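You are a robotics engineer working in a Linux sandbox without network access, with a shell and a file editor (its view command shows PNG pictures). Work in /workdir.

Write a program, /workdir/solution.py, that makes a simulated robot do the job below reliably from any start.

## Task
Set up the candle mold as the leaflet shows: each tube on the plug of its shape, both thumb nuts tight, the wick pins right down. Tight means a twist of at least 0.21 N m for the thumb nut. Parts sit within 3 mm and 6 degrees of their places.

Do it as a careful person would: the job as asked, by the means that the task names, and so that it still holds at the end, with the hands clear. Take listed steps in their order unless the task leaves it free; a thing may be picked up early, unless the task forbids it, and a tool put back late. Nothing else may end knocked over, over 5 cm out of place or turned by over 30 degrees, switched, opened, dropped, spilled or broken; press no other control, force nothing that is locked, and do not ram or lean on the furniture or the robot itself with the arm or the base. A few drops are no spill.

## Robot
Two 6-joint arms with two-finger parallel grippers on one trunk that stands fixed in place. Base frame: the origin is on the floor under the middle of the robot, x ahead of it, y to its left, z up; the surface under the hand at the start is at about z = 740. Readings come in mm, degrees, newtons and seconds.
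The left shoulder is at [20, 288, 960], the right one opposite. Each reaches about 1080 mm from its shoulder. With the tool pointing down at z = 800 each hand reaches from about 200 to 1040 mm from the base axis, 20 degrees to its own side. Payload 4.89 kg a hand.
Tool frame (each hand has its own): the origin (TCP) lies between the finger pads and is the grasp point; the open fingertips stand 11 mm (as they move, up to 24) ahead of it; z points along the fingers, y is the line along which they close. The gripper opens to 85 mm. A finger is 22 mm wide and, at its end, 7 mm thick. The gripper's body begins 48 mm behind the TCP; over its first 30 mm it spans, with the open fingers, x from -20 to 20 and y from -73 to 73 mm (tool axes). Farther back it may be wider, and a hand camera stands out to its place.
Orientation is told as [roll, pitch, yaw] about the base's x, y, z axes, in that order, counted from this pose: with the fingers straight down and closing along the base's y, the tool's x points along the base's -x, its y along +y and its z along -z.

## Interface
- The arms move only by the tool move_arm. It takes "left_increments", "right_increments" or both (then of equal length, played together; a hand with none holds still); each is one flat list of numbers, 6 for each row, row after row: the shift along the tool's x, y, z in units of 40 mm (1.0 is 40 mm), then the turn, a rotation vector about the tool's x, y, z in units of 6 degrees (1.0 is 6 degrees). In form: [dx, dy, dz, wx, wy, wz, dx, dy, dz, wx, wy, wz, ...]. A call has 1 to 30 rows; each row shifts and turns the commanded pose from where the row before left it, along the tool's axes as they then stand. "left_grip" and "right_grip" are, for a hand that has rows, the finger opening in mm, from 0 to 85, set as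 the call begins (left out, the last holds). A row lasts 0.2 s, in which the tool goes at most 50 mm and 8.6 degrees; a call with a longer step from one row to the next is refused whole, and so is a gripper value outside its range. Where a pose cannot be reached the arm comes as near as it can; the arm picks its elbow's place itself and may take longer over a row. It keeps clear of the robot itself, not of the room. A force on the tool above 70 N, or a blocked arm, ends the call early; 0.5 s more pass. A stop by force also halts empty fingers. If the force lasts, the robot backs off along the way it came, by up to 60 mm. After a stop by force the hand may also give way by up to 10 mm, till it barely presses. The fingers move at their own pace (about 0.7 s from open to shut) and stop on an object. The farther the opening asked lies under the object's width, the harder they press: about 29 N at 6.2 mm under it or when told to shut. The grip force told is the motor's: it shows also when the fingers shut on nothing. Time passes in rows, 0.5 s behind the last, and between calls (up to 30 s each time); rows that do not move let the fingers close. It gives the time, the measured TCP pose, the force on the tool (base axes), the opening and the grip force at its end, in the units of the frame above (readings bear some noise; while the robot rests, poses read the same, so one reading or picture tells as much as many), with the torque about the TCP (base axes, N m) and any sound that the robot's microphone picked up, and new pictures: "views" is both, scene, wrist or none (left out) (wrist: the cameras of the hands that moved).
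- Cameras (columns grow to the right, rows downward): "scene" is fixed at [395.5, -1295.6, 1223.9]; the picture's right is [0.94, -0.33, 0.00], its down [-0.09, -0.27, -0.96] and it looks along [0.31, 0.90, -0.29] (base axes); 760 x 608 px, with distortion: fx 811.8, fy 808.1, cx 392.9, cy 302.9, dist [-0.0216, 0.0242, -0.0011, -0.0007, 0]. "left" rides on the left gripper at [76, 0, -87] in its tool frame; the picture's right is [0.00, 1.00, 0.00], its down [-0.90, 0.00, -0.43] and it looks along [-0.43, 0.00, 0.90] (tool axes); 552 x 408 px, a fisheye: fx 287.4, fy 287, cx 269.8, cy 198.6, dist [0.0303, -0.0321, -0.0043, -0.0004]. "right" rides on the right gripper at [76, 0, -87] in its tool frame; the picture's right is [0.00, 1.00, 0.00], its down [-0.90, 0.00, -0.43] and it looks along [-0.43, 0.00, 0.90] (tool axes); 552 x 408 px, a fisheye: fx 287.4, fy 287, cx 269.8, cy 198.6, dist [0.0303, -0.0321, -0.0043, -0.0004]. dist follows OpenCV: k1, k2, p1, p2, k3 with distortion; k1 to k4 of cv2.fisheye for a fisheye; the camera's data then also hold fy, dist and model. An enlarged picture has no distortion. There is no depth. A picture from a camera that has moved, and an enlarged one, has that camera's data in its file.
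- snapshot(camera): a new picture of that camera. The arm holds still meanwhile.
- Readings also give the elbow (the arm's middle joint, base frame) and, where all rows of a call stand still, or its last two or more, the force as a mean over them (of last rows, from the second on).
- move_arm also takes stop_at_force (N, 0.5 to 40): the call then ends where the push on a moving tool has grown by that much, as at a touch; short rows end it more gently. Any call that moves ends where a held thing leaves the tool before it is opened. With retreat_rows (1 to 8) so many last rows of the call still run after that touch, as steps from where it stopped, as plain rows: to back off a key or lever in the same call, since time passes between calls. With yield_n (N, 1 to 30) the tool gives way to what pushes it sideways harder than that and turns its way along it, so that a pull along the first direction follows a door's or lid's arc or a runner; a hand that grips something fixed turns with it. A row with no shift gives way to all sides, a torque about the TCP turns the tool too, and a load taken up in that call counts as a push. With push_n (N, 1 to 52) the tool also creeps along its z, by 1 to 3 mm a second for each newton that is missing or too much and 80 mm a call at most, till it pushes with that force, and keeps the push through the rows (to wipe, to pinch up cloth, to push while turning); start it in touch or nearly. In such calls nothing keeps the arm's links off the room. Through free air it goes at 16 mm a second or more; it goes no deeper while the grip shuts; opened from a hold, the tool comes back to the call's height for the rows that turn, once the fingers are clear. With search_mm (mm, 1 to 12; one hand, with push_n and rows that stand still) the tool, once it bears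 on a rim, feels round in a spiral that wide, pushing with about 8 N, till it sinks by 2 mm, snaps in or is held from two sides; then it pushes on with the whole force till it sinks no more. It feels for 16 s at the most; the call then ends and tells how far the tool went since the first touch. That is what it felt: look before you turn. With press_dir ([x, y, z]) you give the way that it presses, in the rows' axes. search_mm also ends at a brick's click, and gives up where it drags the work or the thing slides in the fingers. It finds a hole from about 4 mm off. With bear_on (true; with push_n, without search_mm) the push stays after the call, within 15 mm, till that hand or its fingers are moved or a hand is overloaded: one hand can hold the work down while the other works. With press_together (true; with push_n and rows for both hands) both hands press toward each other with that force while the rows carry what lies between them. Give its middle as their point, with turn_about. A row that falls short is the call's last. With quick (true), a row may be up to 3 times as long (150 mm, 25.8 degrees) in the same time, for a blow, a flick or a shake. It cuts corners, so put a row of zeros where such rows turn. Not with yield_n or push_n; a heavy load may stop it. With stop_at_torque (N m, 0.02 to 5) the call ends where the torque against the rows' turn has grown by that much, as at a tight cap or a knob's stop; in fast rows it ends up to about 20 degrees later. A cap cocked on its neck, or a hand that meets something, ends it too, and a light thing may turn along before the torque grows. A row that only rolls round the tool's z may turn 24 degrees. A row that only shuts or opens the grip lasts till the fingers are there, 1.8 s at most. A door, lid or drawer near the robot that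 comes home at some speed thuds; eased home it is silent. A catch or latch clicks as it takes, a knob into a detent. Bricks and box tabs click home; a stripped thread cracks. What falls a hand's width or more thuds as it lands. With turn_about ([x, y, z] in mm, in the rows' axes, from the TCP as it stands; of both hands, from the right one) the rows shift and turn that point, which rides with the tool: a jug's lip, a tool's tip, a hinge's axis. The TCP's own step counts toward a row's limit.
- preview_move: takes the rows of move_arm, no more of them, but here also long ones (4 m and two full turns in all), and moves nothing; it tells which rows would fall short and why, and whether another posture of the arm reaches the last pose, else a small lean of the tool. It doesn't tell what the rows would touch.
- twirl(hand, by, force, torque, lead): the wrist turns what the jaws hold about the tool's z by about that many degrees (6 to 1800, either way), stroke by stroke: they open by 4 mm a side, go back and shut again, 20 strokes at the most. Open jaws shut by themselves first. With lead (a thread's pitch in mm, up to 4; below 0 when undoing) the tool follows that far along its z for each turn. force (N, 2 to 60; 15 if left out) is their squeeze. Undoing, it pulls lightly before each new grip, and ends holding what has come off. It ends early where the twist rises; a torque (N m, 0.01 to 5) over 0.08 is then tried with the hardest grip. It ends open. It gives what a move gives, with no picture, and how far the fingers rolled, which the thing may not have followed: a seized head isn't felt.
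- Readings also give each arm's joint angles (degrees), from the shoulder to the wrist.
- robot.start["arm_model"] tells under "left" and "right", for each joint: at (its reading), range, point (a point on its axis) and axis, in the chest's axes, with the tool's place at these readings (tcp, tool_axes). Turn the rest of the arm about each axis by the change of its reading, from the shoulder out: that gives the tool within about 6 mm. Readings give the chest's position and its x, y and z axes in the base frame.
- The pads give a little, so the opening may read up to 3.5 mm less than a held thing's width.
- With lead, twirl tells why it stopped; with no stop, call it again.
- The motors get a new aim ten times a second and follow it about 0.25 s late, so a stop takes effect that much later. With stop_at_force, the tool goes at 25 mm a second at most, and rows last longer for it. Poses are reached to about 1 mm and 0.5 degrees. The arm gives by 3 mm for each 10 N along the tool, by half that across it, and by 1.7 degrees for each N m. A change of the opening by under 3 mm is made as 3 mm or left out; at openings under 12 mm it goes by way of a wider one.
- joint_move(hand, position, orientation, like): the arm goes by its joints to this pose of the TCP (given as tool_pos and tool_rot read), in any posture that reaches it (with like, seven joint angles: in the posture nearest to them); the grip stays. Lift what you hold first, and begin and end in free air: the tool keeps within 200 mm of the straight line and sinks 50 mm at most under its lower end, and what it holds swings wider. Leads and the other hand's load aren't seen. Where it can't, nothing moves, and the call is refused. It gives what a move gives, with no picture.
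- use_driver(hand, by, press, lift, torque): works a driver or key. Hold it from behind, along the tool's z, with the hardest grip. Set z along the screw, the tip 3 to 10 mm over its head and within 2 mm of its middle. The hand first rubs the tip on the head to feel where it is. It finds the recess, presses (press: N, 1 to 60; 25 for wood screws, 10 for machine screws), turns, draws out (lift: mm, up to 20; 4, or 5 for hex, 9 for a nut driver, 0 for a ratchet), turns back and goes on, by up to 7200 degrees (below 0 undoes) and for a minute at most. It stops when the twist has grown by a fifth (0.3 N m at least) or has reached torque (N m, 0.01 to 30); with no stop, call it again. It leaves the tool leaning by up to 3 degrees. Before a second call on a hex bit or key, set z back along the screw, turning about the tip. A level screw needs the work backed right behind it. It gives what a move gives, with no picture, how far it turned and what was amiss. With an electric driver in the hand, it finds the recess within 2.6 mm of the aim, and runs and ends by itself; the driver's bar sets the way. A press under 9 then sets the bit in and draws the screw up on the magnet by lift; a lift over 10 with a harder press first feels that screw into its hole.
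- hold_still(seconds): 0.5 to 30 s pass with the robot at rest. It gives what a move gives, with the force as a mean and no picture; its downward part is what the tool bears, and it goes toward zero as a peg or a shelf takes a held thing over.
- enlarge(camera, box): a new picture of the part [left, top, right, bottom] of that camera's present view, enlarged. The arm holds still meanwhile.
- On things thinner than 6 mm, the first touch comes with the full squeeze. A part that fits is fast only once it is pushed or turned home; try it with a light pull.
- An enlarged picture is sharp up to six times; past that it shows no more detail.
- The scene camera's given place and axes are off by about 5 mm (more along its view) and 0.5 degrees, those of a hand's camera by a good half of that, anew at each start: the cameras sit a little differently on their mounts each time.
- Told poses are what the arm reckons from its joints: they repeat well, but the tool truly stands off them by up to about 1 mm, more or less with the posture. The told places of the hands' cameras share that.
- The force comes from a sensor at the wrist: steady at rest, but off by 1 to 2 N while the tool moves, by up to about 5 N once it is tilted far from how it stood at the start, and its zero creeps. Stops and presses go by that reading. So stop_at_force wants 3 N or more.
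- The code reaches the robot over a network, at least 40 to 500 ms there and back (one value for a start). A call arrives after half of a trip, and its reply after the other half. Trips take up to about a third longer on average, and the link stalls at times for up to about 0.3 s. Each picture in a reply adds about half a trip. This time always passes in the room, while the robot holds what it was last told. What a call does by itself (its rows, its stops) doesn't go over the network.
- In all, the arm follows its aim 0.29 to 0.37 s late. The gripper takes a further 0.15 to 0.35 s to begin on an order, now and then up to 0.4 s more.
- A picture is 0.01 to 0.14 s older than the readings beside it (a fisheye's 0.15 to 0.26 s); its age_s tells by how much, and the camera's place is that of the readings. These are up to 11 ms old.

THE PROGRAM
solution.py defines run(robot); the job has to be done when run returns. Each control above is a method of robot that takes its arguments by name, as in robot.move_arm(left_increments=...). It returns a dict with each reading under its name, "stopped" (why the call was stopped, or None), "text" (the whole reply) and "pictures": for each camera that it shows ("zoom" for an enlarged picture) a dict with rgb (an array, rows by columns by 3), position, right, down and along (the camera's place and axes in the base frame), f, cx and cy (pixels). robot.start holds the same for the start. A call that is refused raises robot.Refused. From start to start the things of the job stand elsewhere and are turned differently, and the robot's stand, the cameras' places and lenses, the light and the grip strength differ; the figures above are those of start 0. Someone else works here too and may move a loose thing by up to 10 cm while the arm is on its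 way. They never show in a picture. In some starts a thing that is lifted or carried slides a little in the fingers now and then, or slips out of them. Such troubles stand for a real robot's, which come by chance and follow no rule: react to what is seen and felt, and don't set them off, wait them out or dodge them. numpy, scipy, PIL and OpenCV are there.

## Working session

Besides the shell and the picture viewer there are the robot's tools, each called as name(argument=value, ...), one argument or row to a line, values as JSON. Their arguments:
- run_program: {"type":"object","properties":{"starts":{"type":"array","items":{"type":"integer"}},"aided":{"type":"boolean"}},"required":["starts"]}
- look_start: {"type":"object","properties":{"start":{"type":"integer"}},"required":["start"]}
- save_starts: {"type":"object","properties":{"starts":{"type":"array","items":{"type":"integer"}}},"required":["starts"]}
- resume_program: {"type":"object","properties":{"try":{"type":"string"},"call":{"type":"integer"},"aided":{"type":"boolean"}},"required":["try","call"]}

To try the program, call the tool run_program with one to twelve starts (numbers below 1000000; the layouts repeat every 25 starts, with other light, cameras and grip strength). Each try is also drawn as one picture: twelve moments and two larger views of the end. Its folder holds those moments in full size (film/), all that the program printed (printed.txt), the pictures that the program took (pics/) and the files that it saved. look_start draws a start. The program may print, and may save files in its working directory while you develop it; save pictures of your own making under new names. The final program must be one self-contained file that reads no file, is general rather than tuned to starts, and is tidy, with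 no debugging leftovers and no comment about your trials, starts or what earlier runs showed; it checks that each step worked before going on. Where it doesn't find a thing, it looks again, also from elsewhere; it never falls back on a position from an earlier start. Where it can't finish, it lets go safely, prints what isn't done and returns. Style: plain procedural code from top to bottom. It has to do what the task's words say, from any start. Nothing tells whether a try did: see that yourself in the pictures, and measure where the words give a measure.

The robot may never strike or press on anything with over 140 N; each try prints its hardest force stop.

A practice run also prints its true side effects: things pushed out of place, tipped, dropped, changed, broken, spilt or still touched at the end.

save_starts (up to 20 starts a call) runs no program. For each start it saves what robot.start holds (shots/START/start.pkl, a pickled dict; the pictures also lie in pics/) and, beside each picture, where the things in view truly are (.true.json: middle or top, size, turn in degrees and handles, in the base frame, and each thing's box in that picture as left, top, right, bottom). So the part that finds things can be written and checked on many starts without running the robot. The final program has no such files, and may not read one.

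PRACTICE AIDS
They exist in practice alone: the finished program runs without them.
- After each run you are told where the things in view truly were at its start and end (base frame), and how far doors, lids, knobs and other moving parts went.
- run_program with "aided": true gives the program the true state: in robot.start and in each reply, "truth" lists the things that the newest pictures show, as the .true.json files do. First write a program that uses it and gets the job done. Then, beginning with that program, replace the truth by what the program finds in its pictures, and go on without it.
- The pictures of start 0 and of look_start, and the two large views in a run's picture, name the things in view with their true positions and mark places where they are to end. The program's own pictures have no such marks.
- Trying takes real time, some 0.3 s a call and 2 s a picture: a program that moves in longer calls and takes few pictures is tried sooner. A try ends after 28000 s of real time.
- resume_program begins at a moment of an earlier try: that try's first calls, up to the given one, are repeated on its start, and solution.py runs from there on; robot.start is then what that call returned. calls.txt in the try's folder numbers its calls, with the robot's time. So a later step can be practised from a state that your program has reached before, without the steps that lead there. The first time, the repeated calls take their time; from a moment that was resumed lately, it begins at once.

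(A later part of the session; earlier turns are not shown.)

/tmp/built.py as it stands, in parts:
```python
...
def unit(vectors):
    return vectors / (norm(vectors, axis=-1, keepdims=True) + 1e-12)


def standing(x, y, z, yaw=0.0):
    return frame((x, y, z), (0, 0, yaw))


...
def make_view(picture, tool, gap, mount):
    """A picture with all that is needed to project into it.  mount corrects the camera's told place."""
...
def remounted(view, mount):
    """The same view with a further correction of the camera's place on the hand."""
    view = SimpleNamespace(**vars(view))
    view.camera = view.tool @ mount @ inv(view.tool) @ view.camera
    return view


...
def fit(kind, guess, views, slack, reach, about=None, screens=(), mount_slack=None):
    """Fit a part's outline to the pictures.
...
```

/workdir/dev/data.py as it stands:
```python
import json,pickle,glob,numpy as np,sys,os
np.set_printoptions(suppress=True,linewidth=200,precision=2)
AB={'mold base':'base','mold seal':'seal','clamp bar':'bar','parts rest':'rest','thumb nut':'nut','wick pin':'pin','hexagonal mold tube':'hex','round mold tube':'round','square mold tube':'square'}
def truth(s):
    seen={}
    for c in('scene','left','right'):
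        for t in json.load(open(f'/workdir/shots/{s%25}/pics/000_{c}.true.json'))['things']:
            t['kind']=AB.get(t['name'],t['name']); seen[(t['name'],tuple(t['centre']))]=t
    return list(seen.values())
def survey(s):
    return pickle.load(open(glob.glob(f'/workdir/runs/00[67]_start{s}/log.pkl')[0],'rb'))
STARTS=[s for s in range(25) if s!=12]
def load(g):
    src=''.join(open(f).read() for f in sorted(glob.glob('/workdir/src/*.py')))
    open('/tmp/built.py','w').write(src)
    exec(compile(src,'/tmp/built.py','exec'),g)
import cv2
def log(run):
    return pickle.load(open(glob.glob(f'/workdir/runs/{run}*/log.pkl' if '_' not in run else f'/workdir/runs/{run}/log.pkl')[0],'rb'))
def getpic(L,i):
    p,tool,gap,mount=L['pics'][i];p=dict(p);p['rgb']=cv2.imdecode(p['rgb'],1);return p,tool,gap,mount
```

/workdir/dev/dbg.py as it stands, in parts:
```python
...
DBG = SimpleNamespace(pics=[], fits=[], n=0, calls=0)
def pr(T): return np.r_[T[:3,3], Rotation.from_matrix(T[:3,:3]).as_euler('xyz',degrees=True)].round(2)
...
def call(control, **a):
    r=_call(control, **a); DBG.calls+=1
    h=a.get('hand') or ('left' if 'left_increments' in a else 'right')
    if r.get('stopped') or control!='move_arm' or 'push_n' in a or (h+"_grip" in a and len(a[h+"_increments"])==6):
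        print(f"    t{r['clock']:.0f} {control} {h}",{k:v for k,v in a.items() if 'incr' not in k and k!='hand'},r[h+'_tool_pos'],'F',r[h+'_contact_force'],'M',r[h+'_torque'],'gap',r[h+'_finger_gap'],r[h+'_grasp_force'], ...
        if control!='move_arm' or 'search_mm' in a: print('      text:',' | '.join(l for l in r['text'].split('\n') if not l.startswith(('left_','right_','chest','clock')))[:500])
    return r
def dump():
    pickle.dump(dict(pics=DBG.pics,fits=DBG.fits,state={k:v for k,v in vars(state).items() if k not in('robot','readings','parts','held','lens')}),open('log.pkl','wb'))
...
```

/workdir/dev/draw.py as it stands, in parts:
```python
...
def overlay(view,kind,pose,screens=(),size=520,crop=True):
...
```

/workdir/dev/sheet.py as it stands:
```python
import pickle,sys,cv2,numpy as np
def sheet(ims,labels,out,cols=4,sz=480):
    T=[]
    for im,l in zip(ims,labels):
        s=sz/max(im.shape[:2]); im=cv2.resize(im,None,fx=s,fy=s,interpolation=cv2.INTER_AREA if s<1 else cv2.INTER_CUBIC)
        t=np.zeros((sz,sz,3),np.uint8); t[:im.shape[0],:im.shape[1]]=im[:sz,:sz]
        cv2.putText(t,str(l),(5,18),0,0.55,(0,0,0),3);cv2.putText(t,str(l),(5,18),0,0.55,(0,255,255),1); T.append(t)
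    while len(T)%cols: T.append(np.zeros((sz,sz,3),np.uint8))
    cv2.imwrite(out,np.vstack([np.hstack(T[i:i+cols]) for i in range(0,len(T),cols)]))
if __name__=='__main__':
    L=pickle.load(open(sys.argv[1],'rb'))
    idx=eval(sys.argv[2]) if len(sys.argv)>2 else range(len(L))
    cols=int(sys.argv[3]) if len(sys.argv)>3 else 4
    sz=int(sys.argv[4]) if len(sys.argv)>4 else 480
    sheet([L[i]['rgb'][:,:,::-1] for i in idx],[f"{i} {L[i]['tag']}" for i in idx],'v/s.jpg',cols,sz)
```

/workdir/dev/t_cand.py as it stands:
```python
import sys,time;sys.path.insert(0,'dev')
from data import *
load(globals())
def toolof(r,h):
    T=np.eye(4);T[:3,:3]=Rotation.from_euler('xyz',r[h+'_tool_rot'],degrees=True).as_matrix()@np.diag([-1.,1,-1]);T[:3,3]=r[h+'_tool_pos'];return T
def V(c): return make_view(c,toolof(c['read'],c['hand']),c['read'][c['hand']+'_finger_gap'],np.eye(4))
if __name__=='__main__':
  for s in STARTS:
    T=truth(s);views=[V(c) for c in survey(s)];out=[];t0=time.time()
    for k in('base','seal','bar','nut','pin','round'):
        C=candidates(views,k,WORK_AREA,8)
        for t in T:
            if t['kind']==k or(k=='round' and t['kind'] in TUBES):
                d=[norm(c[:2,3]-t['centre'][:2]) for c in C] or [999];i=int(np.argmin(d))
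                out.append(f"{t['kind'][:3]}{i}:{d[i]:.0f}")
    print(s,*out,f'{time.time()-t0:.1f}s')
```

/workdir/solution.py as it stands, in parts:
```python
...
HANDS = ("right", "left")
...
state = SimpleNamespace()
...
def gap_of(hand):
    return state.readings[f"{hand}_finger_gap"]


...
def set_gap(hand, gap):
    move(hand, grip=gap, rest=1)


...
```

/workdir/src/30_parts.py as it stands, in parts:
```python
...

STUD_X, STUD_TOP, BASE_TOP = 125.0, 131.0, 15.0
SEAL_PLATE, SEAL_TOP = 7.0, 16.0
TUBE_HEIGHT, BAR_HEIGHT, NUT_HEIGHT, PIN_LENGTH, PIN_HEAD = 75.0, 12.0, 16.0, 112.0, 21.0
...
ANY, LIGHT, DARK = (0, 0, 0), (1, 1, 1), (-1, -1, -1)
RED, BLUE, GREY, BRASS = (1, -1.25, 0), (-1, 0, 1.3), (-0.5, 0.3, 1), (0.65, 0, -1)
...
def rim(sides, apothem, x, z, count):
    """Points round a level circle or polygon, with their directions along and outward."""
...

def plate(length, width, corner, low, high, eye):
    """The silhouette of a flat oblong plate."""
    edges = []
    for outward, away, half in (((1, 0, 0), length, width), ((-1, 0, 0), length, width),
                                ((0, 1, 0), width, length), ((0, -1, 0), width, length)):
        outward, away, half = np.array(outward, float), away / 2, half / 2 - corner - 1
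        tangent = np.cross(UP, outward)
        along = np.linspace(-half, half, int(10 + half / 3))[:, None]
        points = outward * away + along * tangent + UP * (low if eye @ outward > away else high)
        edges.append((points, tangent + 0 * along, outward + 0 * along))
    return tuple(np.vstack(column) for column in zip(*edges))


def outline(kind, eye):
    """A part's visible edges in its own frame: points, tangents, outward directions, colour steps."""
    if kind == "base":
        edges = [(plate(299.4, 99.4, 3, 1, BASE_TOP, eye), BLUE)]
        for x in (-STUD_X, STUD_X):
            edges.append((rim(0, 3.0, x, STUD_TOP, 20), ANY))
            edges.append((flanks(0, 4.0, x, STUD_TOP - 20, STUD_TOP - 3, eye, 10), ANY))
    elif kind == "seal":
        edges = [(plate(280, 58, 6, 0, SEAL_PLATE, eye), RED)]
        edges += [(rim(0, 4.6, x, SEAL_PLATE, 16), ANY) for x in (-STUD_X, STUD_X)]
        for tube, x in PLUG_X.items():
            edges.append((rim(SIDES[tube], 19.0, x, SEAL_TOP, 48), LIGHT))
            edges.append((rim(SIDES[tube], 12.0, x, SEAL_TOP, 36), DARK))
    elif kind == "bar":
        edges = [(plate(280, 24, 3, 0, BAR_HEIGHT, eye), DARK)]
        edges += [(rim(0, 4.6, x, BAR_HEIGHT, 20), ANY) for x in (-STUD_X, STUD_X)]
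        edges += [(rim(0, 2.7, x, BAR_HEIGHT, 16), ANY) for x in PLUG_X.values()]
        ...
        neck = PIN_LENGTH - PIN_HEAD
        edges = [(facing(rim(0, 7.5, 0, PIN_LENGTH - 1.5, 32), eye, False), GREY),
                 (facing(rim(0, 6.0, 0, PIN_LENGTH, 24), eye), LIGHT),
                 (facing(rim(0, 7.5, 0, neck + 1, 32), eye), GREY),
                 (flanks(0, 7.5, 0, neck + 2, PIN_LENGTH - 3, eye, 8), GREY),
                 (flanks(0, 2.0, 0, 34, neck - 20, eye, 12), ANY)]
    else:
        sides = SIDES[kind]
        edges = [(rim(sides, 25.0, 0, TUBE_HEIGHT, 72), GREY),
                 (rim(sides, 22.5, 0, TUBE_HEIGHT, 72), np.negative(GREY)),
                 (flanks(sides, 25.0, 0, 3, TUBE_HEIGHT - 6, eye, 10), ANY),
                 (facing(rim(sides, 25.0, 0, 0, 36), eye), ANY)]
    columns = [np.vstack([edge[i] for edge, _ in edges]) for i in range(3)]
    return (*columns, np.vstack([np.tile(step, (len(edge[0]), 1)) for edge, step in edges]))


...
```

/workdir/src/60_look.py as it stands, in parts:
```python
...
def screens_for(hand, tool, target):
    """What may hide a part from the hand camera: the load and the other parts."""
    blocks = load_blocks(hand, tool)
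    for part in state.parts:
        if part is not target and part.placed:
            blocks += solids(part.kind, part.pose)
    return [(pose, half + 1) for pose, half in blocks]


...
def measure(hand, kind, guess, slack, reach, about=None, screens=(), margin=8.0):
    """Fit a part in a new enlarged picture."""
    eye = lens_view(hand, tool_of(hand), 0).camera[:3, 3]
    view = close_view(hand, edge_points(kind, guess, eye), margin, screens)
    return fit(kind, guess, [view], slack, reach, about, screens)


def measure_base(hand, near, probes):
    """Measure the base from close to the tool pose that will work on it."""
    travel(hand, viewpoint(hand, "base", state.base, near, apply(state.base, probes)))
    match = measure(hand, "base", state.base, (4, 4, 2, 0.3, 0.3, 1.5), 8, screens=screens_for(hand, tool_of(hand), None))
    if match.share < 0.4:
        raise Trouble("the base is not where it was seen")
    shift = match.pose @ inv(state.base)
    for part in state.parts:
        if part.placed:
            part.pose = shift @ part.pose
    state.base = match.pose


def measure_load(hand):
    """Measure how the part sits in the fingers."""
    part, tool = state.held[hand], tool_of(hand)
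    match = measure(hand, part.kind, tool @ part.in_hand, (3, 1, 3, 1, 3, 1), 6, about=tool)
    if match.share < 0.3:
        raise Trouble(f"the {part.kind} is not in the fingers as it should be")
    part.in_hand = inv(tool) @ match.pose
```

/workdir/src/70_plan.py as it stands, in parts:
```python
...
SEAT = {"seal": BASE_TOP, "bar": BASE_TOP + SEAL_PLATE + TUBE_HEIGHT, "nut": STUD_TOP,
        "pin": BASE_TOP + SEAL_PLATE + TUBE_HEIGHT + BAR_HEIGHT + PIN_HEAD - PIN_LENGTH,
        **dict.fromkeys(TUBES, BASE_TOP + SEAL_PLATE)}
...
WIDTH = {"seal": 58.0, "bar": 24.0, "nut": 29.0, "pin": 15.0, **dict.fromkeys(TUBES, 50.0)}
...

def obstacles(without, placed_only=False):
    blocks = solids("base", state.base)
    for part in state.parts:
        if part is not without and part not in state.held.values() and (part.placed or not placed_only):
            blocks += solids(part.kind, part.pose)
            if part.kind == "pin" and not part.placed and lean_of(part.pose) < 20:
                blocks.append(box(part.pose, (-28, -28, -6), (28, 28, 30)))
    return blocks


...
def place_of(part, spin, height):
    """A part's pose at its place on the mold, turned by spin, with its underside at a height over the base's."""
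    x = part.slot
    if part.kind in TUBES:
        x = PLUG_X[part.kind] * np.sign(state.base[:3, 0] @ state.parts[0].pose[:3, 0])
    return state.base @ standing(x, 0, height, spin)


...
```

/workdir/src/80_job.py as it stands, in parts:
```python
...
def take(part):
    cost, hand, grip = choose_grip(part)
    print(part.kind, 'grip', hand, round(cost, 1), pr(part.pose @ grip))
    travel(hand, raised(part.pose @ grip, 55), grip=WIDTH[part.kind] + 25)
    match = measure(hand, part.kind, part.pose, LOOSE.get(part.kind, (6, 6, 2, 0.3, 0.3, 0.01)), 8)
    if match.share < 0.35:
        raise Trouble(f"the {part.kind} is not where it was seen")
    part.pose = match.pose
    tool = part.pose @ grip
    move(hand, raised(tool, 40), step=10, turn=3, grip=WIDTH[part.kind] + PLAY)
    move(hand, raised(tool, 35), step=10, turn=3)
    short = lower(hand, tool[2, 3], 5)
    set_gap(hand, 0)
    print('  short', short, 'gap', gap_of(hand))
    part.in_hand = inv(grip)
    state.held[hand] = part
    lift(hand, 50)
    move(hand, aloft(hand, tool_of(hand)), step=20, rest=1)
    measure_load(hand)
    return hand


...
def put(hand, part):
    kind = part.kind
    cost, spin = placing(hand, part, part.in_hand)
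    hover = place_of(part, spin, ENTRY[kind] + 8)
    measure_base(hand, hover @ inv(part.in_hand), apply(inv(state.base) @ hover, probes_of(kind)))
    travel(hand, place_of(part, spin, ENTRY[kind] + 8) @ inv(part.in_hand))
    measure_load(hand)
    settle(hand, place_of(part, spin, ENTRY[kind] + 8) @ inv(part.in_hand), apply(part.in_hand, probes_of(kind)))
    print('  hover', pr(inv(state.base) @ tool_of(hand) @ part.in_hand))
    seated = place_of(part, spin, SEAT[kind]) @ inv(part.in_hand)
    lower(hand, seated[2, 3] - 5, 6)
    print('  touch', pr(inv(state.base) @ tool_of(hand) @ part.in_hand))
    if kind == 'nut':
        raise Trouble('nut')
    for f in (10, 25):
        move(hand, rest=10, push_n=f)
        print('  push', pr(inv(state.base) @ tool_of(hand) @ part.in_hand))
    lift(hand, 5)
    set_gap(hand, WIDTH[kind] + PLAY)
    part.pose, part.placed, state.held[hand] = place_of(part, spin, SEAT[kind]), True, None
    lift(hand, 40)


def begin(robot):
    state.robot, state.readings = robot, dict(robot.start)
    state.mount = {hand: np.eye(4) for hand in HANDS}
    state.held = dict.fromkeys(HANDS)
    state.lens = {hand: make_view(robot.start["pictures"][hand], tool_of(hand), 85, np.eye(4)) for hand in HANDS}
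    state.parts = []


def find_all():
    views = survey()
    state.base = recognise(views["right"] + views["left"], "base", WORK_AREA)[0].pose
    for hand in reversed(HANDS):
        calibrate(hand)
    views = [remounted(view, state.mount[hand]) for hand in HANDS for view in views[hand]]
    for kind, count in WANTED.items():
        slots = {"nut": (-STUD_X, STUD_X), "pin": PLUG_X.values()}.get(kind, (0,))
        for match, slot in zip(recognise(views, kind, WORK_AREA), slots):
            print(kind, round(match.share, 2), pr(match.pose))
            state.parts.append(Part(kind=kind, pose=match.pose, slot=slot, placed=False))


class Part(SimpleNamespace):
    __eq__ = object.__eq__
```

```bash
cd /workdir && python3 - <<'E'
import re
def sub(f,a,b):
    s=open(f).read();assert a in s,(f,a);open(f,'w').write(s.replace(a,b))
sub('src/60_look.py','''    match = measure(hand, part.kind, tool @ part.in_hand, (3, 1, 3, 1, 3, 1), 6, about=tool)
''','''    squashed = np.diag([1, gap_of(hand) / WIDTH["seal"] if part.kind == "seal" else 1, 1, 1])
    match = measure(hand, part.kind, tool @ part.in_hand @ squashed, (3, 1, 3, 1, 3, 1), 6, about=tool)
''')
sub('src/60_look.py','inv(tool) @ match.pose\n','inv(tool) @ match.pose @ inv(squashed)\n')
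sub('src/60_look.py','part is not target and part.placed','part is not target and part.where == "mold"')
sub('src/60_look.py','if part.placed:','if part.where == "mold":')
sub('src/70_plan.py','def obstacles(without, placed_only=False):','def obstacles(without):')
sub('src/70_plan.py','part not in state.held.values() and (part.placed or not placed_only):','part.where in ("table", "mold"):')
sub('src/70_plan.py','not part.placed and','part.where == "table" and')
sub('src/80_job.py','''

class Part(SimpleNamespace):
    __eq__ = object.__eq__
''','')
sub('src/80_job.py','Part(kind=kind, pose=match.pose, slot=slot, placed=False)','SimpleNamespace(kind=kind, pose=match.pose, slot=slot, where="table")')
sub('src/80_job.py','part.pose, part.placed, state.held[hand] = place_of(part, spin, SEAT[kind]), True, None','part.pose, part.where, state.held[hand] = place_of(part, spin, SEAT[kind]), "mold", None')
sub('src/80_job.py','    set_gap(hand, 0)\n','    set_gap(hand, 51 if part.kind == "seal" else 0)\n')
sub('src/80_job.py','    state.held[hand] = part\n','    state.held[hand], part.where = part, "hand"\n')
sub('src/80_job.py','''    measure_load(hand)
    return hand''','''    print('  lifted', gap_of(hand), state.readings[hand + '_contact_force'], state.readings[hand + '_grasp_force'])
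    measure_load(hand)
    print('  in hand', pr(part.in_hand), pr(inv(grip)))
    return hand''')
s=open('dev/dbg.py').read()
s=s[:s.index('def dump')]+'''DBG.marks={}
class Counting:
    def __init__(s,r): s.r=r; s.start=r.start; s.Refused=r.Refused
    def __getattr__(s,n):
        def f(**k):
            DBG.n+=1; return getattr(s.r,n)(**k)
        return f
def mark(name):
    DBG.marks[DBG.n]=pickle.dumps({k:v for k,v in vars(state).items() if k not in('robot','readings','lens')})
    DBG.lens={h:dict(vars(v),image=v.image.shape) for h,v in state.lens.items()}
    print(f'== mark {DBG.n} {name} t={state.readings["clock"]:.0f} real={time.time()-DBG.t0:.0f}')
def restore(robot,blob):
    import base64
    n,st,lens=pickle.loads(base64.b64decode(blob));DBG.n=n
    vars(state).update(pickle.loads(st));state.robot=robot;state.readings=dict(robot.start)
    state.lens={h:SimpleNamespace(**dict(v,image=np.zeros(v['image'],np.float32))) for h,v in lens.items()}
    if 'right_tool_pos' not in state.readings: call('hold_still',seconds=.5)
def dump():
    pickle.dump(dict(pics=DBG.pics,fits=DBG.fits,marks=DBG.marks,lens=getattr(DBG,'lens',None)),open('log.pkl','wb'))
def guarded(f):
    def run(robot):
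        DBG.t0=time.time()
        try: f(Counting(robot))
        except Exception: print(traceback.format_exc()[-700:])
        finally: dump()
    return run
'''
open('dev/dbg.py','w').write(s)
E
cat > dev/build.py <<'E'
"""python3 dev/build.py [RUN:MARK] [extra files]: concatenate src/*.py (+ extras) into solution.py"""
import glob,sys,pickle,base64
a=sys.argv[1:];tail='\nBLOB=None\n' if a else ''
if a and ':' in a[0]:
    r,n=a.pop(0).split(':');L=pickle.load(open(f'/workdir/runs/{r}/log.pkl','rb'))
    tail='\nBLOB=%r\n'%base64.b64encode(pickle.dumps((int(n),L['marks'][int(n)],L['lens'])))
open('/workdir/solution.py','w').write(''.join(open(f).read() for f in sorted(glob.glob('/workdir/src/*.py'))+a)+tail)
E
cat > dev/e1.py <<'E'
@guarded
def run(robot):
    if BLOB: restore(robot,BLOB)
    else: begin(robot);find_all()
    for part in state.parts:
        if part.where=='mold': continue
        mark(part.kind)
        h=part.where=='hand' and [h for h in HANDS if state.held[h] is part][0] or take(part)
        put(h,part)
E
python3 dev/build.py dev/dbg.py dev/e1.py
```

```text
(no output)
```

run_program(
  starts=[0],
)

```text
start 0: the program ran to its end; ended at 371 s after 169 calls; force stops 0; side effects: none; picture: runs/013_start0/film.png
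truly, at the start (base frame, mm): mold base middle [763.0, -26.0, 805.0], turned -79.0 degrees; mold seal middle [802.0, -381.0, 762.0], turned -4.0 degrees; round mold tube middle [939.0, 239.0, 777.0], turned -18.0 degrees; hexagonal mold tube middle [778.0, 198.0, 777.0], turned -79.0 degrees; square mold tube middle [944.0, 67.0, 777.0], turned 3.0 degrees; clamp bar middle [826.0, -479.0, 760.0], turned 174.0 degrees; wick pin middle [903.0, -157.0, 802.0], turned -67.0 degrees; wick pin middle [921.0, -206.0, 802.0], turned -67.0 degrees; wick pin middle [942.0, -250.0, 802.0], turned -67.0 degrees; thumb nut middle [705.0, -246.0, 748.0], turned -55.0 degrees; thumb nut middle [802.0, -221.0, 748.0], turned -92.0 degrees; parts rest middle [800.0, -413.0, 747.0], turned -4.0 degrees
truly, at the end (base frame, mm): mold base middle [763.0, -26.0, 805.0], turned -79.0 degrees; mold seal middle [763.0, -26.0, 764.0], turned 101.0 degrees; round mold tube middle [776.0, -95.0, 802.0], turned -54.0 degrees; hexagonal mold tube middle [763.0, -26.0, 802.0], turned -139.0 degrees; square mold tube middle [750.0, 42.0, 802.0], turned -79.0 degrees; clamp bar middle [763.0, -26.0, 845.0], turned -79.0 degrees; wick pin middle [903.0, -157.0, 802.0], turned -67.0 degrees; wick pin middle [921.0, -206.0, 802.0], turned -67.0 degrees; wick pin middle [942.0, -250.0, 802.0], turned -67.0 degrees; thumb nut middle [705.0, -246.0, 748.0], turned -55.0 degrees; thumb nut middle [802.0, -221.0, 748.0], turned -92.0 degrees; pin block middle [923.0, -205.0, 758.0], turned -67.0 degrees; parts rest middle [800.0, -414.0, 747.0], turned -4.0 degrees; round pillar candle middle [1155.0, -370.0, 775.0], turned -130.0 degrees
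] [  0.    -0.    26.38 180.     0.    -0.  ]
    fit#135 base pics[34] share 0.99 n 77 [763.5  -27.13 740.14   0.01   0.02 100.69] d [-2.1   1.24  0.08  0.02 -0.15 -0.17]
    fit#136 bar pics[35] share 0.77 n 46 [763.62 -28.25 878.48  -0.12   0.14 -79.46] d [ 1.3  -0.37 -0.57 -0.09  0.15  0.02]
  hover [ -0.35  -0.35 139.24  -0.11   0.16 179.85]
    t341 move_arm right {'stop_at_force': 6} [762.6, -25.2, 868.5] F [0.5, 0.1, 0.9] M [-0.08, -0.01, 0.02] gap 23.9 29.2 stopped in row 5 (right hand): the force on the tool changed by as much as was asked; the commanded pose now l
  touch [ -0.14   0.   101.66  -0.22  -0.44 179.95]
    t344 move_arm right {'push_n': 10} [762.7, -25.1, 868.4] F [-1.4, -0.4, 7.8] M [-0.12, -0.04, 0.0] gap 23.9 28.5 
  push [ -0.06  -0.16 101.56  -0.12  -0.44 179.95]
    t346 move_arm right {'push_n': 25} [762.7, -24.7, 863.8] F [-4.2, -1.1, 24.7] M [0.08, 0.19, 0.03] gap 23.9 28.9 
  push [  0.57  -0.33  96.94   0.09   0.06 179.95]
    t350 move_arm right {'right_grip': 36.0} [762.7, -24.7, 863.9] F [0.3, -0.1, 0.6] M [0.02, 0.03, 0.0] gap 36.3 0.0 
== mark 159 nut t=352 real=335
nut grip right 0.0 [ 802.73 -221.22  766.08 -180.      0.01 -180.  ]
    fit#137 nut pics[36] share 0.66 n 61 [ 803.23 -221.08  739.29   -0.02    0.01   -0.  ] d [ 0.49  0.14 -0.09 -0.02  0.02 -0.  ]
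    t365 move_arm right {'stop_at_force': 5} [803.1, -222.3, 798.7] F [0.0, -3.5, 0.2] M [0.18, 0.02, 0.04] gap 40.7 0.0 stopped in row 2 (right hand): the force on the tool changed by as much as was asked; the commanded pose now l
    t366 move_arm right {'right_grip': 0.0} [802.7, -221.2, 799.9] F [0.3, -0.6, 0.4] M [0.08, 0.03, 0.01] gap 0.0 17.4 
  short 32.7083079454369 gap 0.0
  lifted 0.0 [0.4, 0.1, -0.4] 17.7
    fit#138 nut pics[37] share 0.15 n 4 [ 801.06 -221.67  888.36   -0.3    -0.09    0.1 ] d [-2.14 -0.02 -1.24 -0.    0.11  0.  ]
Traceback (most recent call last):
  File "solution.py", line 971, in run
    try: f(Counting(robot))
         ~^^^^^^^^^^^^^^^^^
  File "solution.py", line 982, in run
    h=part.where=='hand' and [h for h in HANDS if state.held[h] is part][0] or take(part)
                                                                               ~~~~^^^^^^
  File "solution.py", line 872, in take
    measure_load(hand)
    ~~~~~~~~~~~~^^^^^^
  File "solution.py", line 731, in measure_load
    raise Trouble(f"the {part.kind} is not in the fingers as it should be")
<run_path>.Trouble: the nut is not in the fingers as it should be
```

```bash
cd /workdir; sed -n '/== mark/,$p' runs/013_start0/printed.txt | cut -c1-230
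```

```text
== mark 34 seal t=88 real=78
seal grip right 3.8 [ 804.1  -381.63  773.66  179.36   -0.34  175.43]
    fit#117 seal pics[16] share 0.84 n 289 [ 803.14 -381.78  754.17    0.17   -0.01   -4.6 ] d [-0.83 -0.44  1.22 -0.47 -0.35 -0.02]
    t117 move_arm right {'right_grip': 51.0} [802.9, -381.8, 776.2] F [-0.5, 0.1, 3.3] M [0.0, -0.05, 0.04] gap 52.7 5.0 
  short 0.5280646796209112 gap 52.7
  lifted 52.7 [0.5, -0.3, -1.8] 3.8
    fit#118 seal pics[17] share 0.74 n 153 [ 802.72 -382.31  892.37    0.4    -0.03   -4.56] d [-0.18 -0.62 -1.72  0.3   0.07 -0.16]
  in hand [   0.18   -0.56   22.42 -179.7    -0.07 -179.84] [  0.    0.   20.7 180.    0.  180. ]
    fit#119 base pics[18] share 0.85 n 81 [763.56 -26.62 739.89  -0.11  -0.   100.67] d [ 0.2   0.43 -0.11 -0.   -0.02 -0.03]
    fit#120 seal pics[19] share 0.63 n 130 [764.05 -27.14 878.97   0.04   0.12 100.53] d [-1.19 -0.1   0.5  -0.06  0.25 -0.01]
  hover [ -0.13   0.16 138.98   0.15   0.12  -0.15]
    t139 move_arm right {'stop_at_force': 6} [763.2, -26.0, 777.2] F [0.3, -0.1, 1.4] M [0.13, 0.07, -0.01] gap 58.0 29.0 stopped in row 13 (right hand): the force on the tool changed by as much as was asked; the commanded pose no
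  touch [-0.35 -0.6  15.37 -0.04 -0.58 -0.05]
    t142 move_arm right {'push_n': 10} [763.2, -26.0, 777.0] F [-1.6, -1.5, 6.6] M [0.3, 0.19, 0.0] gap 58.0 28.9 
  push [-0.39 -0.48 15.17  0.25 -0.48 -0.05]
    t145 move_arm right {'push_n': 25} [763.2, -25.8, 777.0] F [-6.1, -4.0, 24.4] M [0.07, 0.38, -0.01] gap 58.0 28.6 
  push [-0.31 -0.52 15.17  0.25 -0.18 -0.05]
    t149 move_arm right {'right_grip': 70.0} [763.2, -25.8, 777.0] F [0.2, -0.5, 0.6] M [0.05, 0.03, 0.02] gap 70.3 0.1 
== mark 58 round t=150 real=132
round grip left 1.4 [940.1  242.33 806.14 180.     0.05 180.  ]
    fit#121 round pics[20] share 0.76 n 135 [939.9  241.6  740.25   0.03  -0.07  -0.  ] d [-0.27 -0.74  0.31  0.03 -0.02 -0.  ]
    t173 move_arm left {'left_grip': 0.0} [939.9, 241.8, 806.0] F [0.5, 0.9, 0.3] M [-0.12, 0.08, 0.02] gap 49.6 28.3 
  short -0.6526097118844518 gap 49.6
  lifted 49.6 [0.6, 0.8, -1.3] 28.3
    fit#122 round pics[21] share 0.73 n 65 [945.69 241.87 889.8   -0.64  -3.24  -0.18] d [ 0.89  1.24 -1.7   0.16  0.56  0.02]
  in hand [  -0.89    1.24   67.9  -179.84   -0.56  179.98] [  0.    0.   66.2 180.    0.  180. ]
    fit#123 base pics[22] share 0.95 n 159 [764.34 -23.48 740.02  -0.12   0.   100.86] d [ 2.94 -1.35  0.12 -0.    0.01  0.19]
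    fit#124 round pics[23] share 0.74 n 67 [776.7  -90.38 780.97   0.55  -0.7  -34.18] d [-1.86  0.65  1.84 -0.01 -0.55 -0.  ]
  hover [ -70.08    0.08   38.63   -0.23    0.19 -135.04]
    t192 move_arm left {'stop_at_force': 6} [777.3, -94.0, 829.9] F [0.2, 0.7, 1.2] M [-0.07, 0.05, 0.02] gap 49.6 27.8 stopped in row 3 (left hand): the force on the tool changed by as much as was asked; the commanded pose now li
  touch [ -69.86    0.18   23.83   -0.23    0.19 -135.04]
    t195 move_arm left {'push_n': 10} [777.1, -94.1, 829.8] F [-2.2, 1.9, 8.7] M [0.03, 0.03, 0.04] gap 49.6 28.9 
  push [ -69.84    0.15   23.74   -0.03    0.09 -134.94]
    t198 move_arm left {'push_n': 25} [778.2, -94.8, 810.3] F [0.0, 1.0, 15.7] M [0.08, 0.14, 0.22] gap 49.6 28.7 
  push [ -70.97   -0.83    4.23   -0.13   -0.11 -134.64]
    t201 move_arm left {'left_grip': 62.0} [778.0, -94.9, 810.3] F [0.9, 0.6, 0.3] M [-0.07, 0.14, 0.02] gap 61.9 0.1 
== mark 81 hex t=203 real=178
hex grip left 0.3 [779.86 201.51 806.25 179.95   0.03 160.51]
    fit#125 hex pics[24] share 0.65 n 115 [779.11 201.1  740.28  -0.02  -0.07  41.51] d [-0.91  0.18  0.23 -0.02 -0.02  1.  ]
    t217 move_arm left {'left_grip': 0.0} [778.9, 201.1, 806.3] F [0.5, 1.3, 0.3] M [-0.18, 0.06, 0.01] gap 50.0 28.6 
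  short -0.28276765604982756 gap 50.0
  lifted 50.0 [0.5, 0.7, -1.3] 28.7
    fit#126 hex pics[25] share 0.76 n 59 [780.28 202.47 889.13   0.05  -0.19  41.72] d [ 2.05 -0.27  0.03 -0.21 -0.34  0.02]
  in hand [ -1.26   1.64  66.17 179.79   0.34 119.98] [  0.    0.   66.2 180.    0.  120. ]
    fit#127 base pics[26] share 0.94 n 116 [764.1  -23.38 739.53  -0.13  -0.05 100.9 ] d [ 0.14  0.22 -0.49 -0.01 -0.06  0.04]
    fit#128 hex pics[27] share 0.74 n 74 [763.3  -20.65 778.52   0.21  -0.18 -18.94] d [-1.5   1.41 -0.8   0.07 -0.04  0.14]
  hover [   0.32    0.16   38.39    0.1    -0.1  -119.84]
    t235 move_arm left {'stop_at_force': 6} [763.0, -24.4, 830.6] F [1.4, 1.0, 1.3] M [-0.17, 0.15, -0.01] gap 50.0 28.4 stopped in row 3 (left hand): the force on the tool changed by as much as was asked; the commanded pose now l
  touch [   0.4     0.17   24.09    0.1    -0.1  -119.84]
    t238 move_arm left {'push_n': 10} [763.1, -24.4, 830.6] F [-0.4, 2.0, 8.7] M [-0.13, 0.24, 0.0] gap 50.0 29.2 
  push [   0.27    0.08   24.09    0.01   -0.15 -119.84]
    t241 move_arm left {'push_n': 25} [762.9, -25.2, 825.4] F [-3.6, 2.8, 21.3] M [-0.03, 0.28, 0.0] gap 50.0 29.2 
  push [  -0.48    0.2    18.89    0.11   -0.32 -119.84]
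    t244 move_arm left {'left_grip': 62.0} [763.0, -25.3, 825.4] F [0.9, 0.7, 0.3] M [-0.08, 0.12, 0.02] gap 61.9 0.1 
== mark 103 square t=246 real=221
square grip left 4.9 [ 943.29   69.98  808.1  -180.     14.98 -176.7 ]
    fit#129 square pics[28] share 0.70 n 122 [945.59  69.28 740.17  -0.1   -0.02  93.55] d [-0.82 -0.18 -0.12 -0.12 -0.02  0.24]
    t261 move_arm left {'left_grip': 0.0} [943.1, 69.1, 808.0] F [0.9, 0.7, -0.9] M [-0.06, 0.07, 0.0] gap 50.0 28.5 
  short -0.0720780820741993 gap 50.0
  lifted 50.0 [1.1, 1.0, -3.2] 28.3
    fit#130 square pics[29] share 0.93 n 73 [945.21  71.22 889.08   0.21  -0.3   93.68] d [ 1.64  0.06  0.57  0.31  0.09 -0.02]
  in hand [  15.44    1.64   65.47 -164.69   -0.09   90.  ] [  15.53    0.     66.04 -165.      0.     90.  ]
    fit#131 base pics[30] share 0.96 n 116 [764.33 -24.83 740.05  -0.01   0.17 100.86] d [-1.47  0.05  0.52  0.12  0.23 -0.04]
    fit#132 square pics[31] share 0.92 n 71 [750.03  46.24 778.7    0.02  -0.27  10.98] d [-0.58  2.05 -0.38  0.02 -0.06  0.22]
  hover [ 70.29   0.43  39.26   0.2   -0.26 -89.88]
    t284 move_arm left {'stop_at_force': 6} [749.6, 44.4, 831.6] F [1.0, 1.2, 0.2] M [-0.2, 0.03, -0.02] gap 50.0 28.4 stopped in row 3 (left hand): the force on the tool changed by as much as was asked; the commanded pose now li
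  touch [ 70.24   0.02  24.16   0.1   -0.26 -89.88]
    t287 move_arm left {'push_n': 10} [749.8, 44.4, 831.6] F [-0.7, 4.3, 7.7] M [-0.2, 0.11, -0.03] gap 50.0 28.7 
  push [ 70.21  -0.06  24.15   0.1   -0.16 -89.9 ]
    t290 move_arm left {'push_n': 25} [750.2, 42.4, 827.0] F [-5.2, 8.1, 18.7] M [-0.18, 0.32, -0.08] gap 50.0 29.1 
  push [ 68.18  -0.19  19.55   0.1   -0.26 -89.98]
    t293 move_arm left {'left_grip': 62.0} [750.2, 42.3, 827.1] F [1.0, 1.5, -0.2] M [-0.21, 0.13, -0.03] gap 62.4 0.1 
== mark 128 bar t=295 real=281
bar grip right 3.2 [ 826.72 -479.66  779.08 -179.99    0.21  173.86]
    fit#133 bar pics[32] share 0.96 n 134 [ 826.52 -479.68  753.9     0.02    0.17  173.91] d [ 0.29  0.04  1.2   0.01 -0.04  0.04]
    t315 move_arm right {'right_grip': 0.0} [827.0, -479.6, 780.1] F [-0.4, -0.4, 0.4] M [0.06, -0.09, 0.01] gap 23.9 29.0 
  short -0.2767935603880005 gap 23.9
  lifted 23.9 [0.6, -0.5, -1.8] 28.5
    fit#134 bar pics[33] share 0.96 n 52 [ 825.64 -480.37  890.86    0.37    0.09  173.92] d [ 0.73  1.09  0.24  0.27 -0.31  0.02]
  in hand [   0.73   -1.09   26.14 -179.73    0.31   -0.02] [  0.    -0.    26.38 180.     0.    -0.  ]
    fit#135 base pics[34] share 0.99 n 77 [763.5  -27.13 740.14   0.01   0.02 100.69] d [-2.1   1.24  0.08  0.02 -0.15 -0.17]
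    fit#136 bar pics[35] share 0.77 n 46 [763.62 -28.25 878.48  -0.12   0.14 -79.46] d [ 1.3  -0.37 -0.57 -0.09  0.15  0.02]
  hover [ -0.35  -0.35 139.24  -0.11   0.16 179.85]
    t341 move_arm right {'stop_at_force': 6} [762.6, -25.2, 868.5] F [0.5, 0.1, 0.9] M [-0.08, -0.01, 0.02] gap 23.9 29.2 stopped in row 5 (right hand): the force on the tool changed by as much as was asked; the commanded pose now
  touch [ -0.14   0.   101.66  -0.22  -0.44 179.95]
    t344 move_arm right {'push_n': 10} [762.7, -25.1, 868.4] F [-1.4, -0.4, 7.8] M [-0.12, -0.04, 0.0] gap 23.9 28.5 
  push [ -0.06  -0.16 101.56  -0.12  -0.44 179.95]
    t346 move_arm right {'push_n': 25} [762.7, -24.7, 863.8] F [-4.2, -1.1, 24.7] M [0.08, 0.19, 0.03] gap 23.9 28.9 
  push [  0.57  -0.33  96.94   0.09   0.06 179.95]
    t350 move_arm right {'right_grip': 36.0} [762.7, -24.7, 863.9] F [0.3, -0.1, 0.6] M [0.02, 0.03, 0.0] gap 36.3 0.0 
== mark 159 nut t=352 real=335
nut grip right 0.0 [ 802.73 -221.22  766.08 -180.      0.01 -180.  ]
    fit#137 nut pics[36] share 0.66 n 61 [ 803.23 -221.08  739.29   -0.02    0.01   -0.  ] d [ 0.49  0.14 -0.09 -0.02  0.02 -0.  ]
    t365 move_arm right {'stop_at_force': 5} [803.1, -222.3, 798.7] F [0.0, -3.5, 0.2] M [0.18, 0.02, 0.04] gap 40.7 0.0 stopped in row 2 (right hand): the force on the tool changed by as much as was asked; the commanded pose now 
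    t366 move_arm right {'right_grip': 0.0} [802.7, -221.2, 799.9] F [0.3, -0.6, 0.4] M [0.08, 0.03, 0.01] gap 0.0 17.4 
  short 32.7083079454369 gap 0.0
  lifted 0.0 [0.4, 0.1, -0.4] 17.7
    fit#138 nut pics[37] share 0.15 n 4 [ 801.06 -221.67  888.36   -0.3    -0.09    0.1 ] d [-2.14 -0.02 -1.24 -0.    0.11  0.  ]
Traceback (most recent call last):
  File "solution.py", line 971, in run
    try: f(Counting(robot))
         ~^^^^^^^^^^^^^^^^^
  File "solution.py", line 982, in run
    h=part.where=='hand' and [h for h in HANDS if state.held[h] is part][0] or take(part)
                                                                               ~~~~^^^^^^
  File "solution.py", line 872, in take
    measure_load(hand)
    ~~~~~~~~~~~~^^^^^^
  File "solution.py", line 731, in measure_load
    raise Trouble(f"the {part.kind} is not in the fingers as it should be")
<run_path>.Trouble: the nut is not in the fingers as it should be
```

```bash
cd /workdir && python3 dev/draw.py 013_start0 "[120,124,128,132,136,135]" && cp v/s.jpg v/s2.jpg && python3 dev/sheet.py runs/005_start0/log.pkl "[0,6,12]" 3 500
```

```text
(no output)
```

View /workdir/v/s2.jpg

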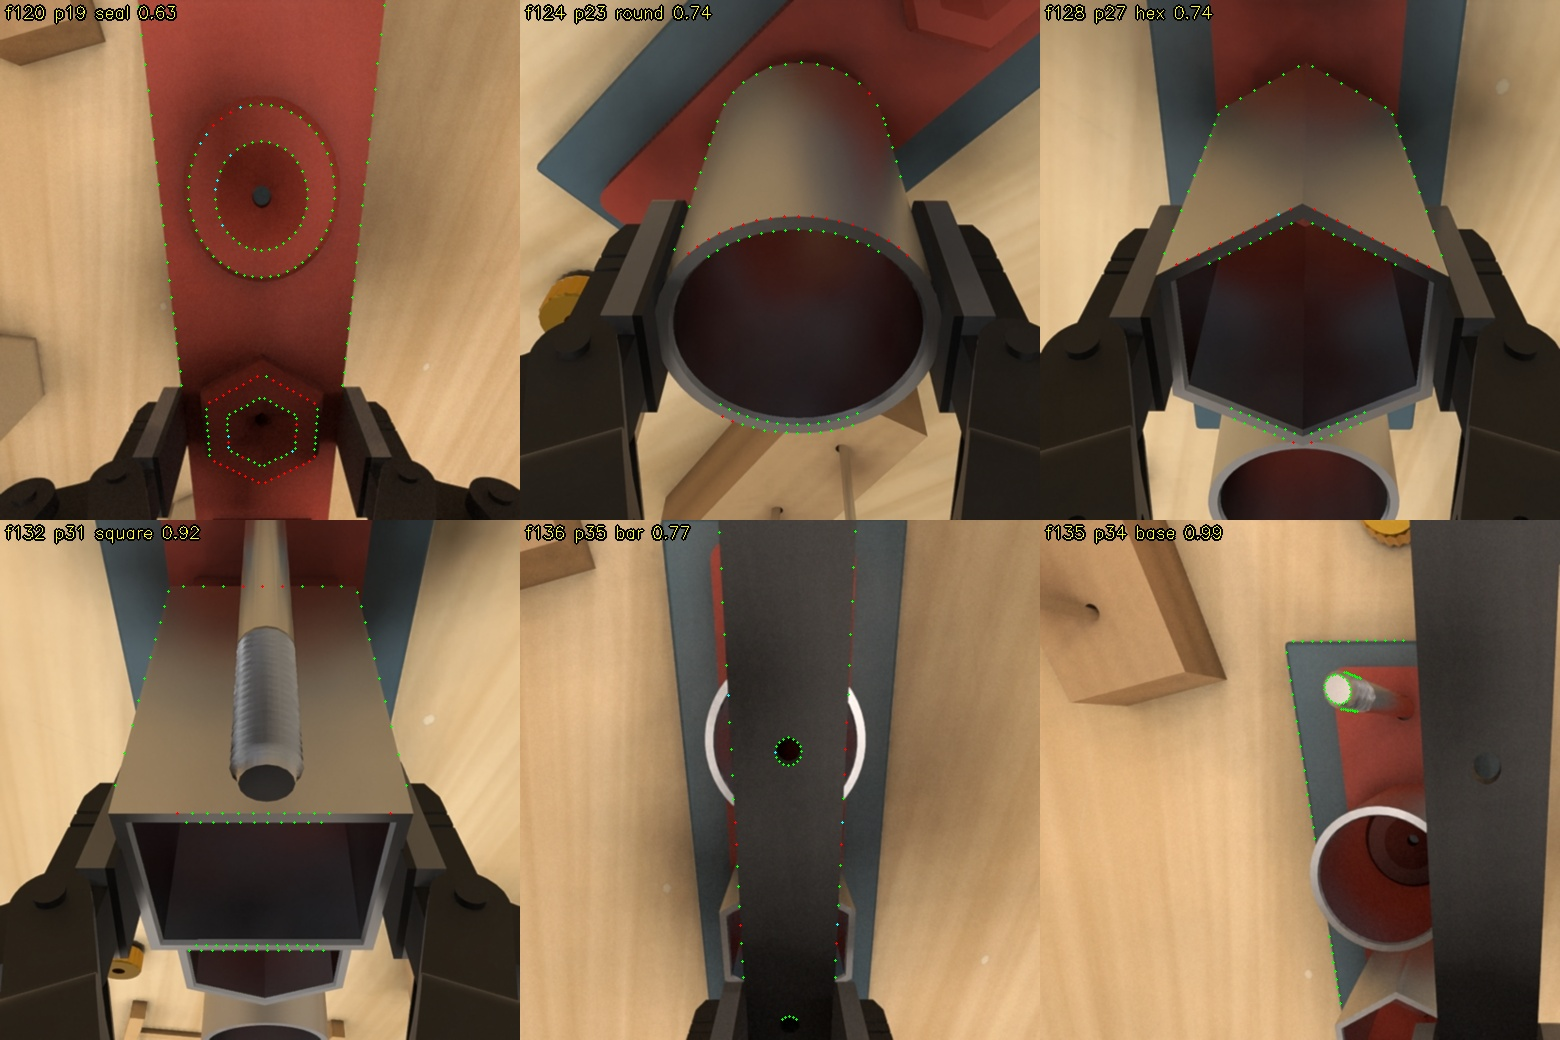

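View /workdir/v/s.jpg

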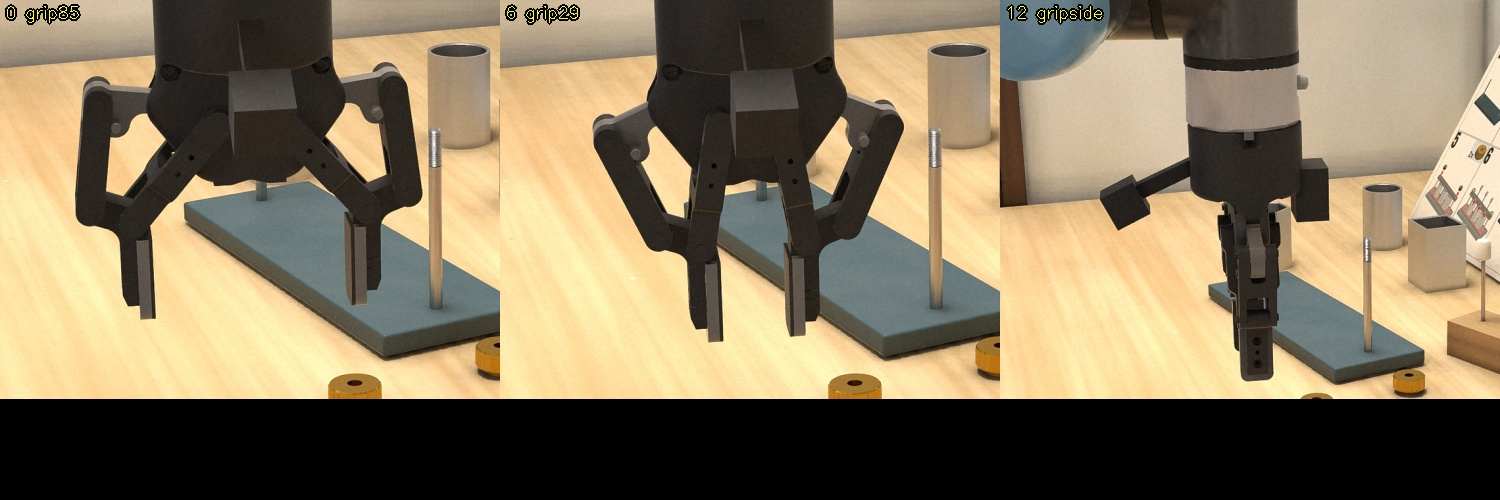

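```bash
cd /workdir && python3 - <<'E'
import sys;sys.path.insert(0,'dev')
from draw import *
L=log('013_start0');F=L['fits']
pr=lambda T: np.r_[T[:3,3], Rotation.from_matrix(T[:3,:3]).as_euler('xyz',degrees=True)].round(2)
for n in(119,123,127,131,135):
    f=F[n];v=make_view(*getpic(L,f['views'][0]));B=fit('base',f['pose'],[v],(4,4,6,1,1,1),5,screens=f['screens']).pose
    print(n,'base',pr(B))
    if n>119:
        m=fit('seal',B@standing(0,0,15),[v],(2,2,5,.5,.5,.5),5,screens=[s for s in f['screens'] if s[1][0]<80 or s[1][1]<14]);print('  seal',m.share,m.support,pr(inv(B)@m.pose))
    if n>123:
      for k,x in(('round',-70),('hex',0),('square',70))[:(n-123)//4]:
        m=fit(k,B@standing(x,0,24),[v],(2,2,5,.3,.3,2),5,screens=f['screens'][:1]);print('  ',k,m.share,m.support,pr(inv(B)@m.pose))
E
grep -n "pics\[1[0-9]" runs/013_start0/printed.txt | head -3; grep "pics\[[6-9]" runs/013_start0/printed.txt
```

```text
119 base [763.36 -26.7  739.45  -0.13   0.   100.68]
123 base [764.34 -23.46 740.01  -0.11   0.01 100.86]
  seal 0.8028225882791552 245.6637120134215 [ 0.31 -0.78 16.5  -0.36 -0.1   0.16]
127 base [764.1  -23.37 739.48  -0.13  -0.06 100.9 ]
  seal 0.7318482741875674 119.29126869257348 [ 0.48 -0.46 17.12 -0.02  0.02 -0.03]
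   round 0.0 0.0 [-70.   0.  24.   0.   0.  -0.]
131 base [764.31 -24.86 740.2   -0.01   0.21 100.86]
  seal 0.7706100187025078 125.60943304850876 [ 0.99 -0.73 15.66 -0.18 -0.05  0.03]
   round 0.0 0.0 [-70.   0.  24.  -0.   0.   0.]
   hex 0.7408901410702259 8.149791551772484 [ 0.33 -0.41 23.36 -0.01 -0.    0.03]
135 base [763.21 -27.05 741.     0.04  -0.02 100.69]
  seal 0.7151801829682962 21.455405489048886 [ 0.29 -0.62 16.37  0.    0.03  0.06]
   round 0.9367610031862702 102.10694934730346 [-69.75  -0.44  22.81   0.02  -0.02   0.  ]
   hex 0.8757163916976225 48.16440154336924 [ 0.05 -0.06 23.66  0.   -0.    0.17]
   square 0.0 0.0 [70. -0. 24.  0.  0.  0.]
2:    fit#7 base pics[12, 13, 14, 15] share 0.84 n 750 [764.02 -26.74 740.    -0.11   0.02 100.71] d [-2.97  0.74 -0.   -0.11  0.02 -0.16]
15:    fit#117 seal pics[16] share 0.84 n 289 [ 803.14 -381.78  754.17    0.17   -0.01   -4.6 ] d [-0.83 -0.44  1.22 -0.47 -0.35 -0.02]
19:    fit#118 seal pics[17] share 0.74 n 153 [ 802.72 -382.31  892.37    0.4    -0.03   -4.56] d [-0.18 -0.62 -1.72  0.3   0.07 -0.16]
    fit#6 base pics[8, 9, 10, 11] share 0.85 n 813 [764.19 -23.68 740.    -0.13  -0.04 100.87] d [ 2.66 -1.96  0.   -0.13 -0.04 -0.14]
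```

```bash
cd /workdir && python3 - <<'E'
def sub(f,a,b):
    s=open(f).read();assert a in s,(f,a);open(f,'w').write(s.replace(a,b))
sub('src/30_parts.py','''    elif kind == "seal":
        edges = [(plate''','''    elif kind == "open pads":
        edges = []
        for y in (-42.6, 42.6):
            edges.append((line((-11, y, -20), (-11, y, 7), (-1, 0, 0)), DARK))
            edges.append((line((-7, y, 11), (7, y, 11), (0, 0, 1)), DARK))
            edges.append((line((11, y, -22), (11, y, 7), (1, 0, 0)), DARK))
    elif kind == "seal":
        edges = [(plate''')
sub('src/30_parts.py','''def plate(''','''def line(start, end, outward, count=16):
    points = np.linspace(start, end, count)
    return points, np.tile(unit(points[-1] - points[0]), (count, 1)), np.tile(outward, (count, 1))


def plate(''')
sub('src/30_parts.py','edges = [(rim(sides, 25.0, 0, TUBE_HEIGHT, 72), GREY),','edges = [(rim(sides, 25.0, 0, TUBE_HEIGHT, 72), ANY),')
sub('src/30_parts.py','125.0, 131.0, 15.0','125.0, 131.0, 16.0')
E
python3 - <<'E'
import sys;sys.path.insert(0,'dev')
from draw import *
from t_cand import V
pr=lambda T: np.r_[T[:3,3], Rotation.from_matrix(T[:3,:3]).as_euler('xyz',degrees=True)].round(2)
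L=log('013_start0');ims=[]
for i in list(range(0,6))+[8,9,12,13,16]:
    p=getpic(L,i);h='left' if i in(4,5,8,9) else 'right'
    v=make_view(p[0],p[1],p[2],L['pics'][20 if h=='left' else 16][3]);v.screens=[]
    m=fit('open pads',v.tool,[v],(3,3,3,.01,.01,.01),4)
    print(i,h,p[2],round(m.share,2),round(m.support),pr(inv(v.tool)@m.pose))
M=pickle.load(open('runs/008_start0/log.pkl','rb'))
for c in M:
    if c['tag'] in('tip85',):
        v=V(c);v=remounted(v,L['pics'][20 if c['hand']=='left' else 16][3]);v.screens=[]
        m=fit('open pads',v.tool,[v],(3,3,3,.01,.01,.01),4);print(c['hand'],c['f'],round(m.share,2),round(m.support),pr(inv(v.tool)@m.pose));ims.append(overlay(v,'open pads',m.pose,crop=False))
sheet(ims,range(9),'v/s.jpg',3,520)
E
```

```text
0 right 85 0.57 55 [ 2.28 -0.66  0.14 -0.   -0.    0.  ]
1 right 85 0.6 57 [ 4.    0.28 -6.75 -0.   -0.    0.  ]
2 right 85.3 0.61 58 [ 1.96 -0.74 -0.2  -0.   -0.    0.  ]
3 right 85.3 0.61 58 [ 2.11 -0.77 -0.19 -0.   -0.    0.  ]
4 left 85.3 0.6 58 [ 1.43  1.06  7.46  0.    0.   -0.  ]
5 left 85.3 0.6 58 [ 1.36  1.57  7.51  0.   -0.   -0.  ]
8 left 85.3 0.66 57 [ 0.89 -0.85  0.68  0.   -0.   -0.  ]
9 left 85.3 0.74 57 [ 4.07 -0.87  0.78  0.   -0.   -0.  ]
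12 right 85.3 0.64 57 [ 3.11 -0.15  0.39 -0.   -0.    0.  ]
13 right 85.3 0.63 57 [ 2.37  0.39  0.25 -0.   -0.    0.  ]
16 right 85.3 0.76 72 [-0.32 -0.7   0.21 -0.    0.    0.  ]
right 1129.1 0.67 32 [-0.03 -0.54 -0.27 -0.   -0.    0.  ]
right 1123.9 0.58 28 [ 1.2  -0.42  0.87  0.   -0.    0.  ]
```

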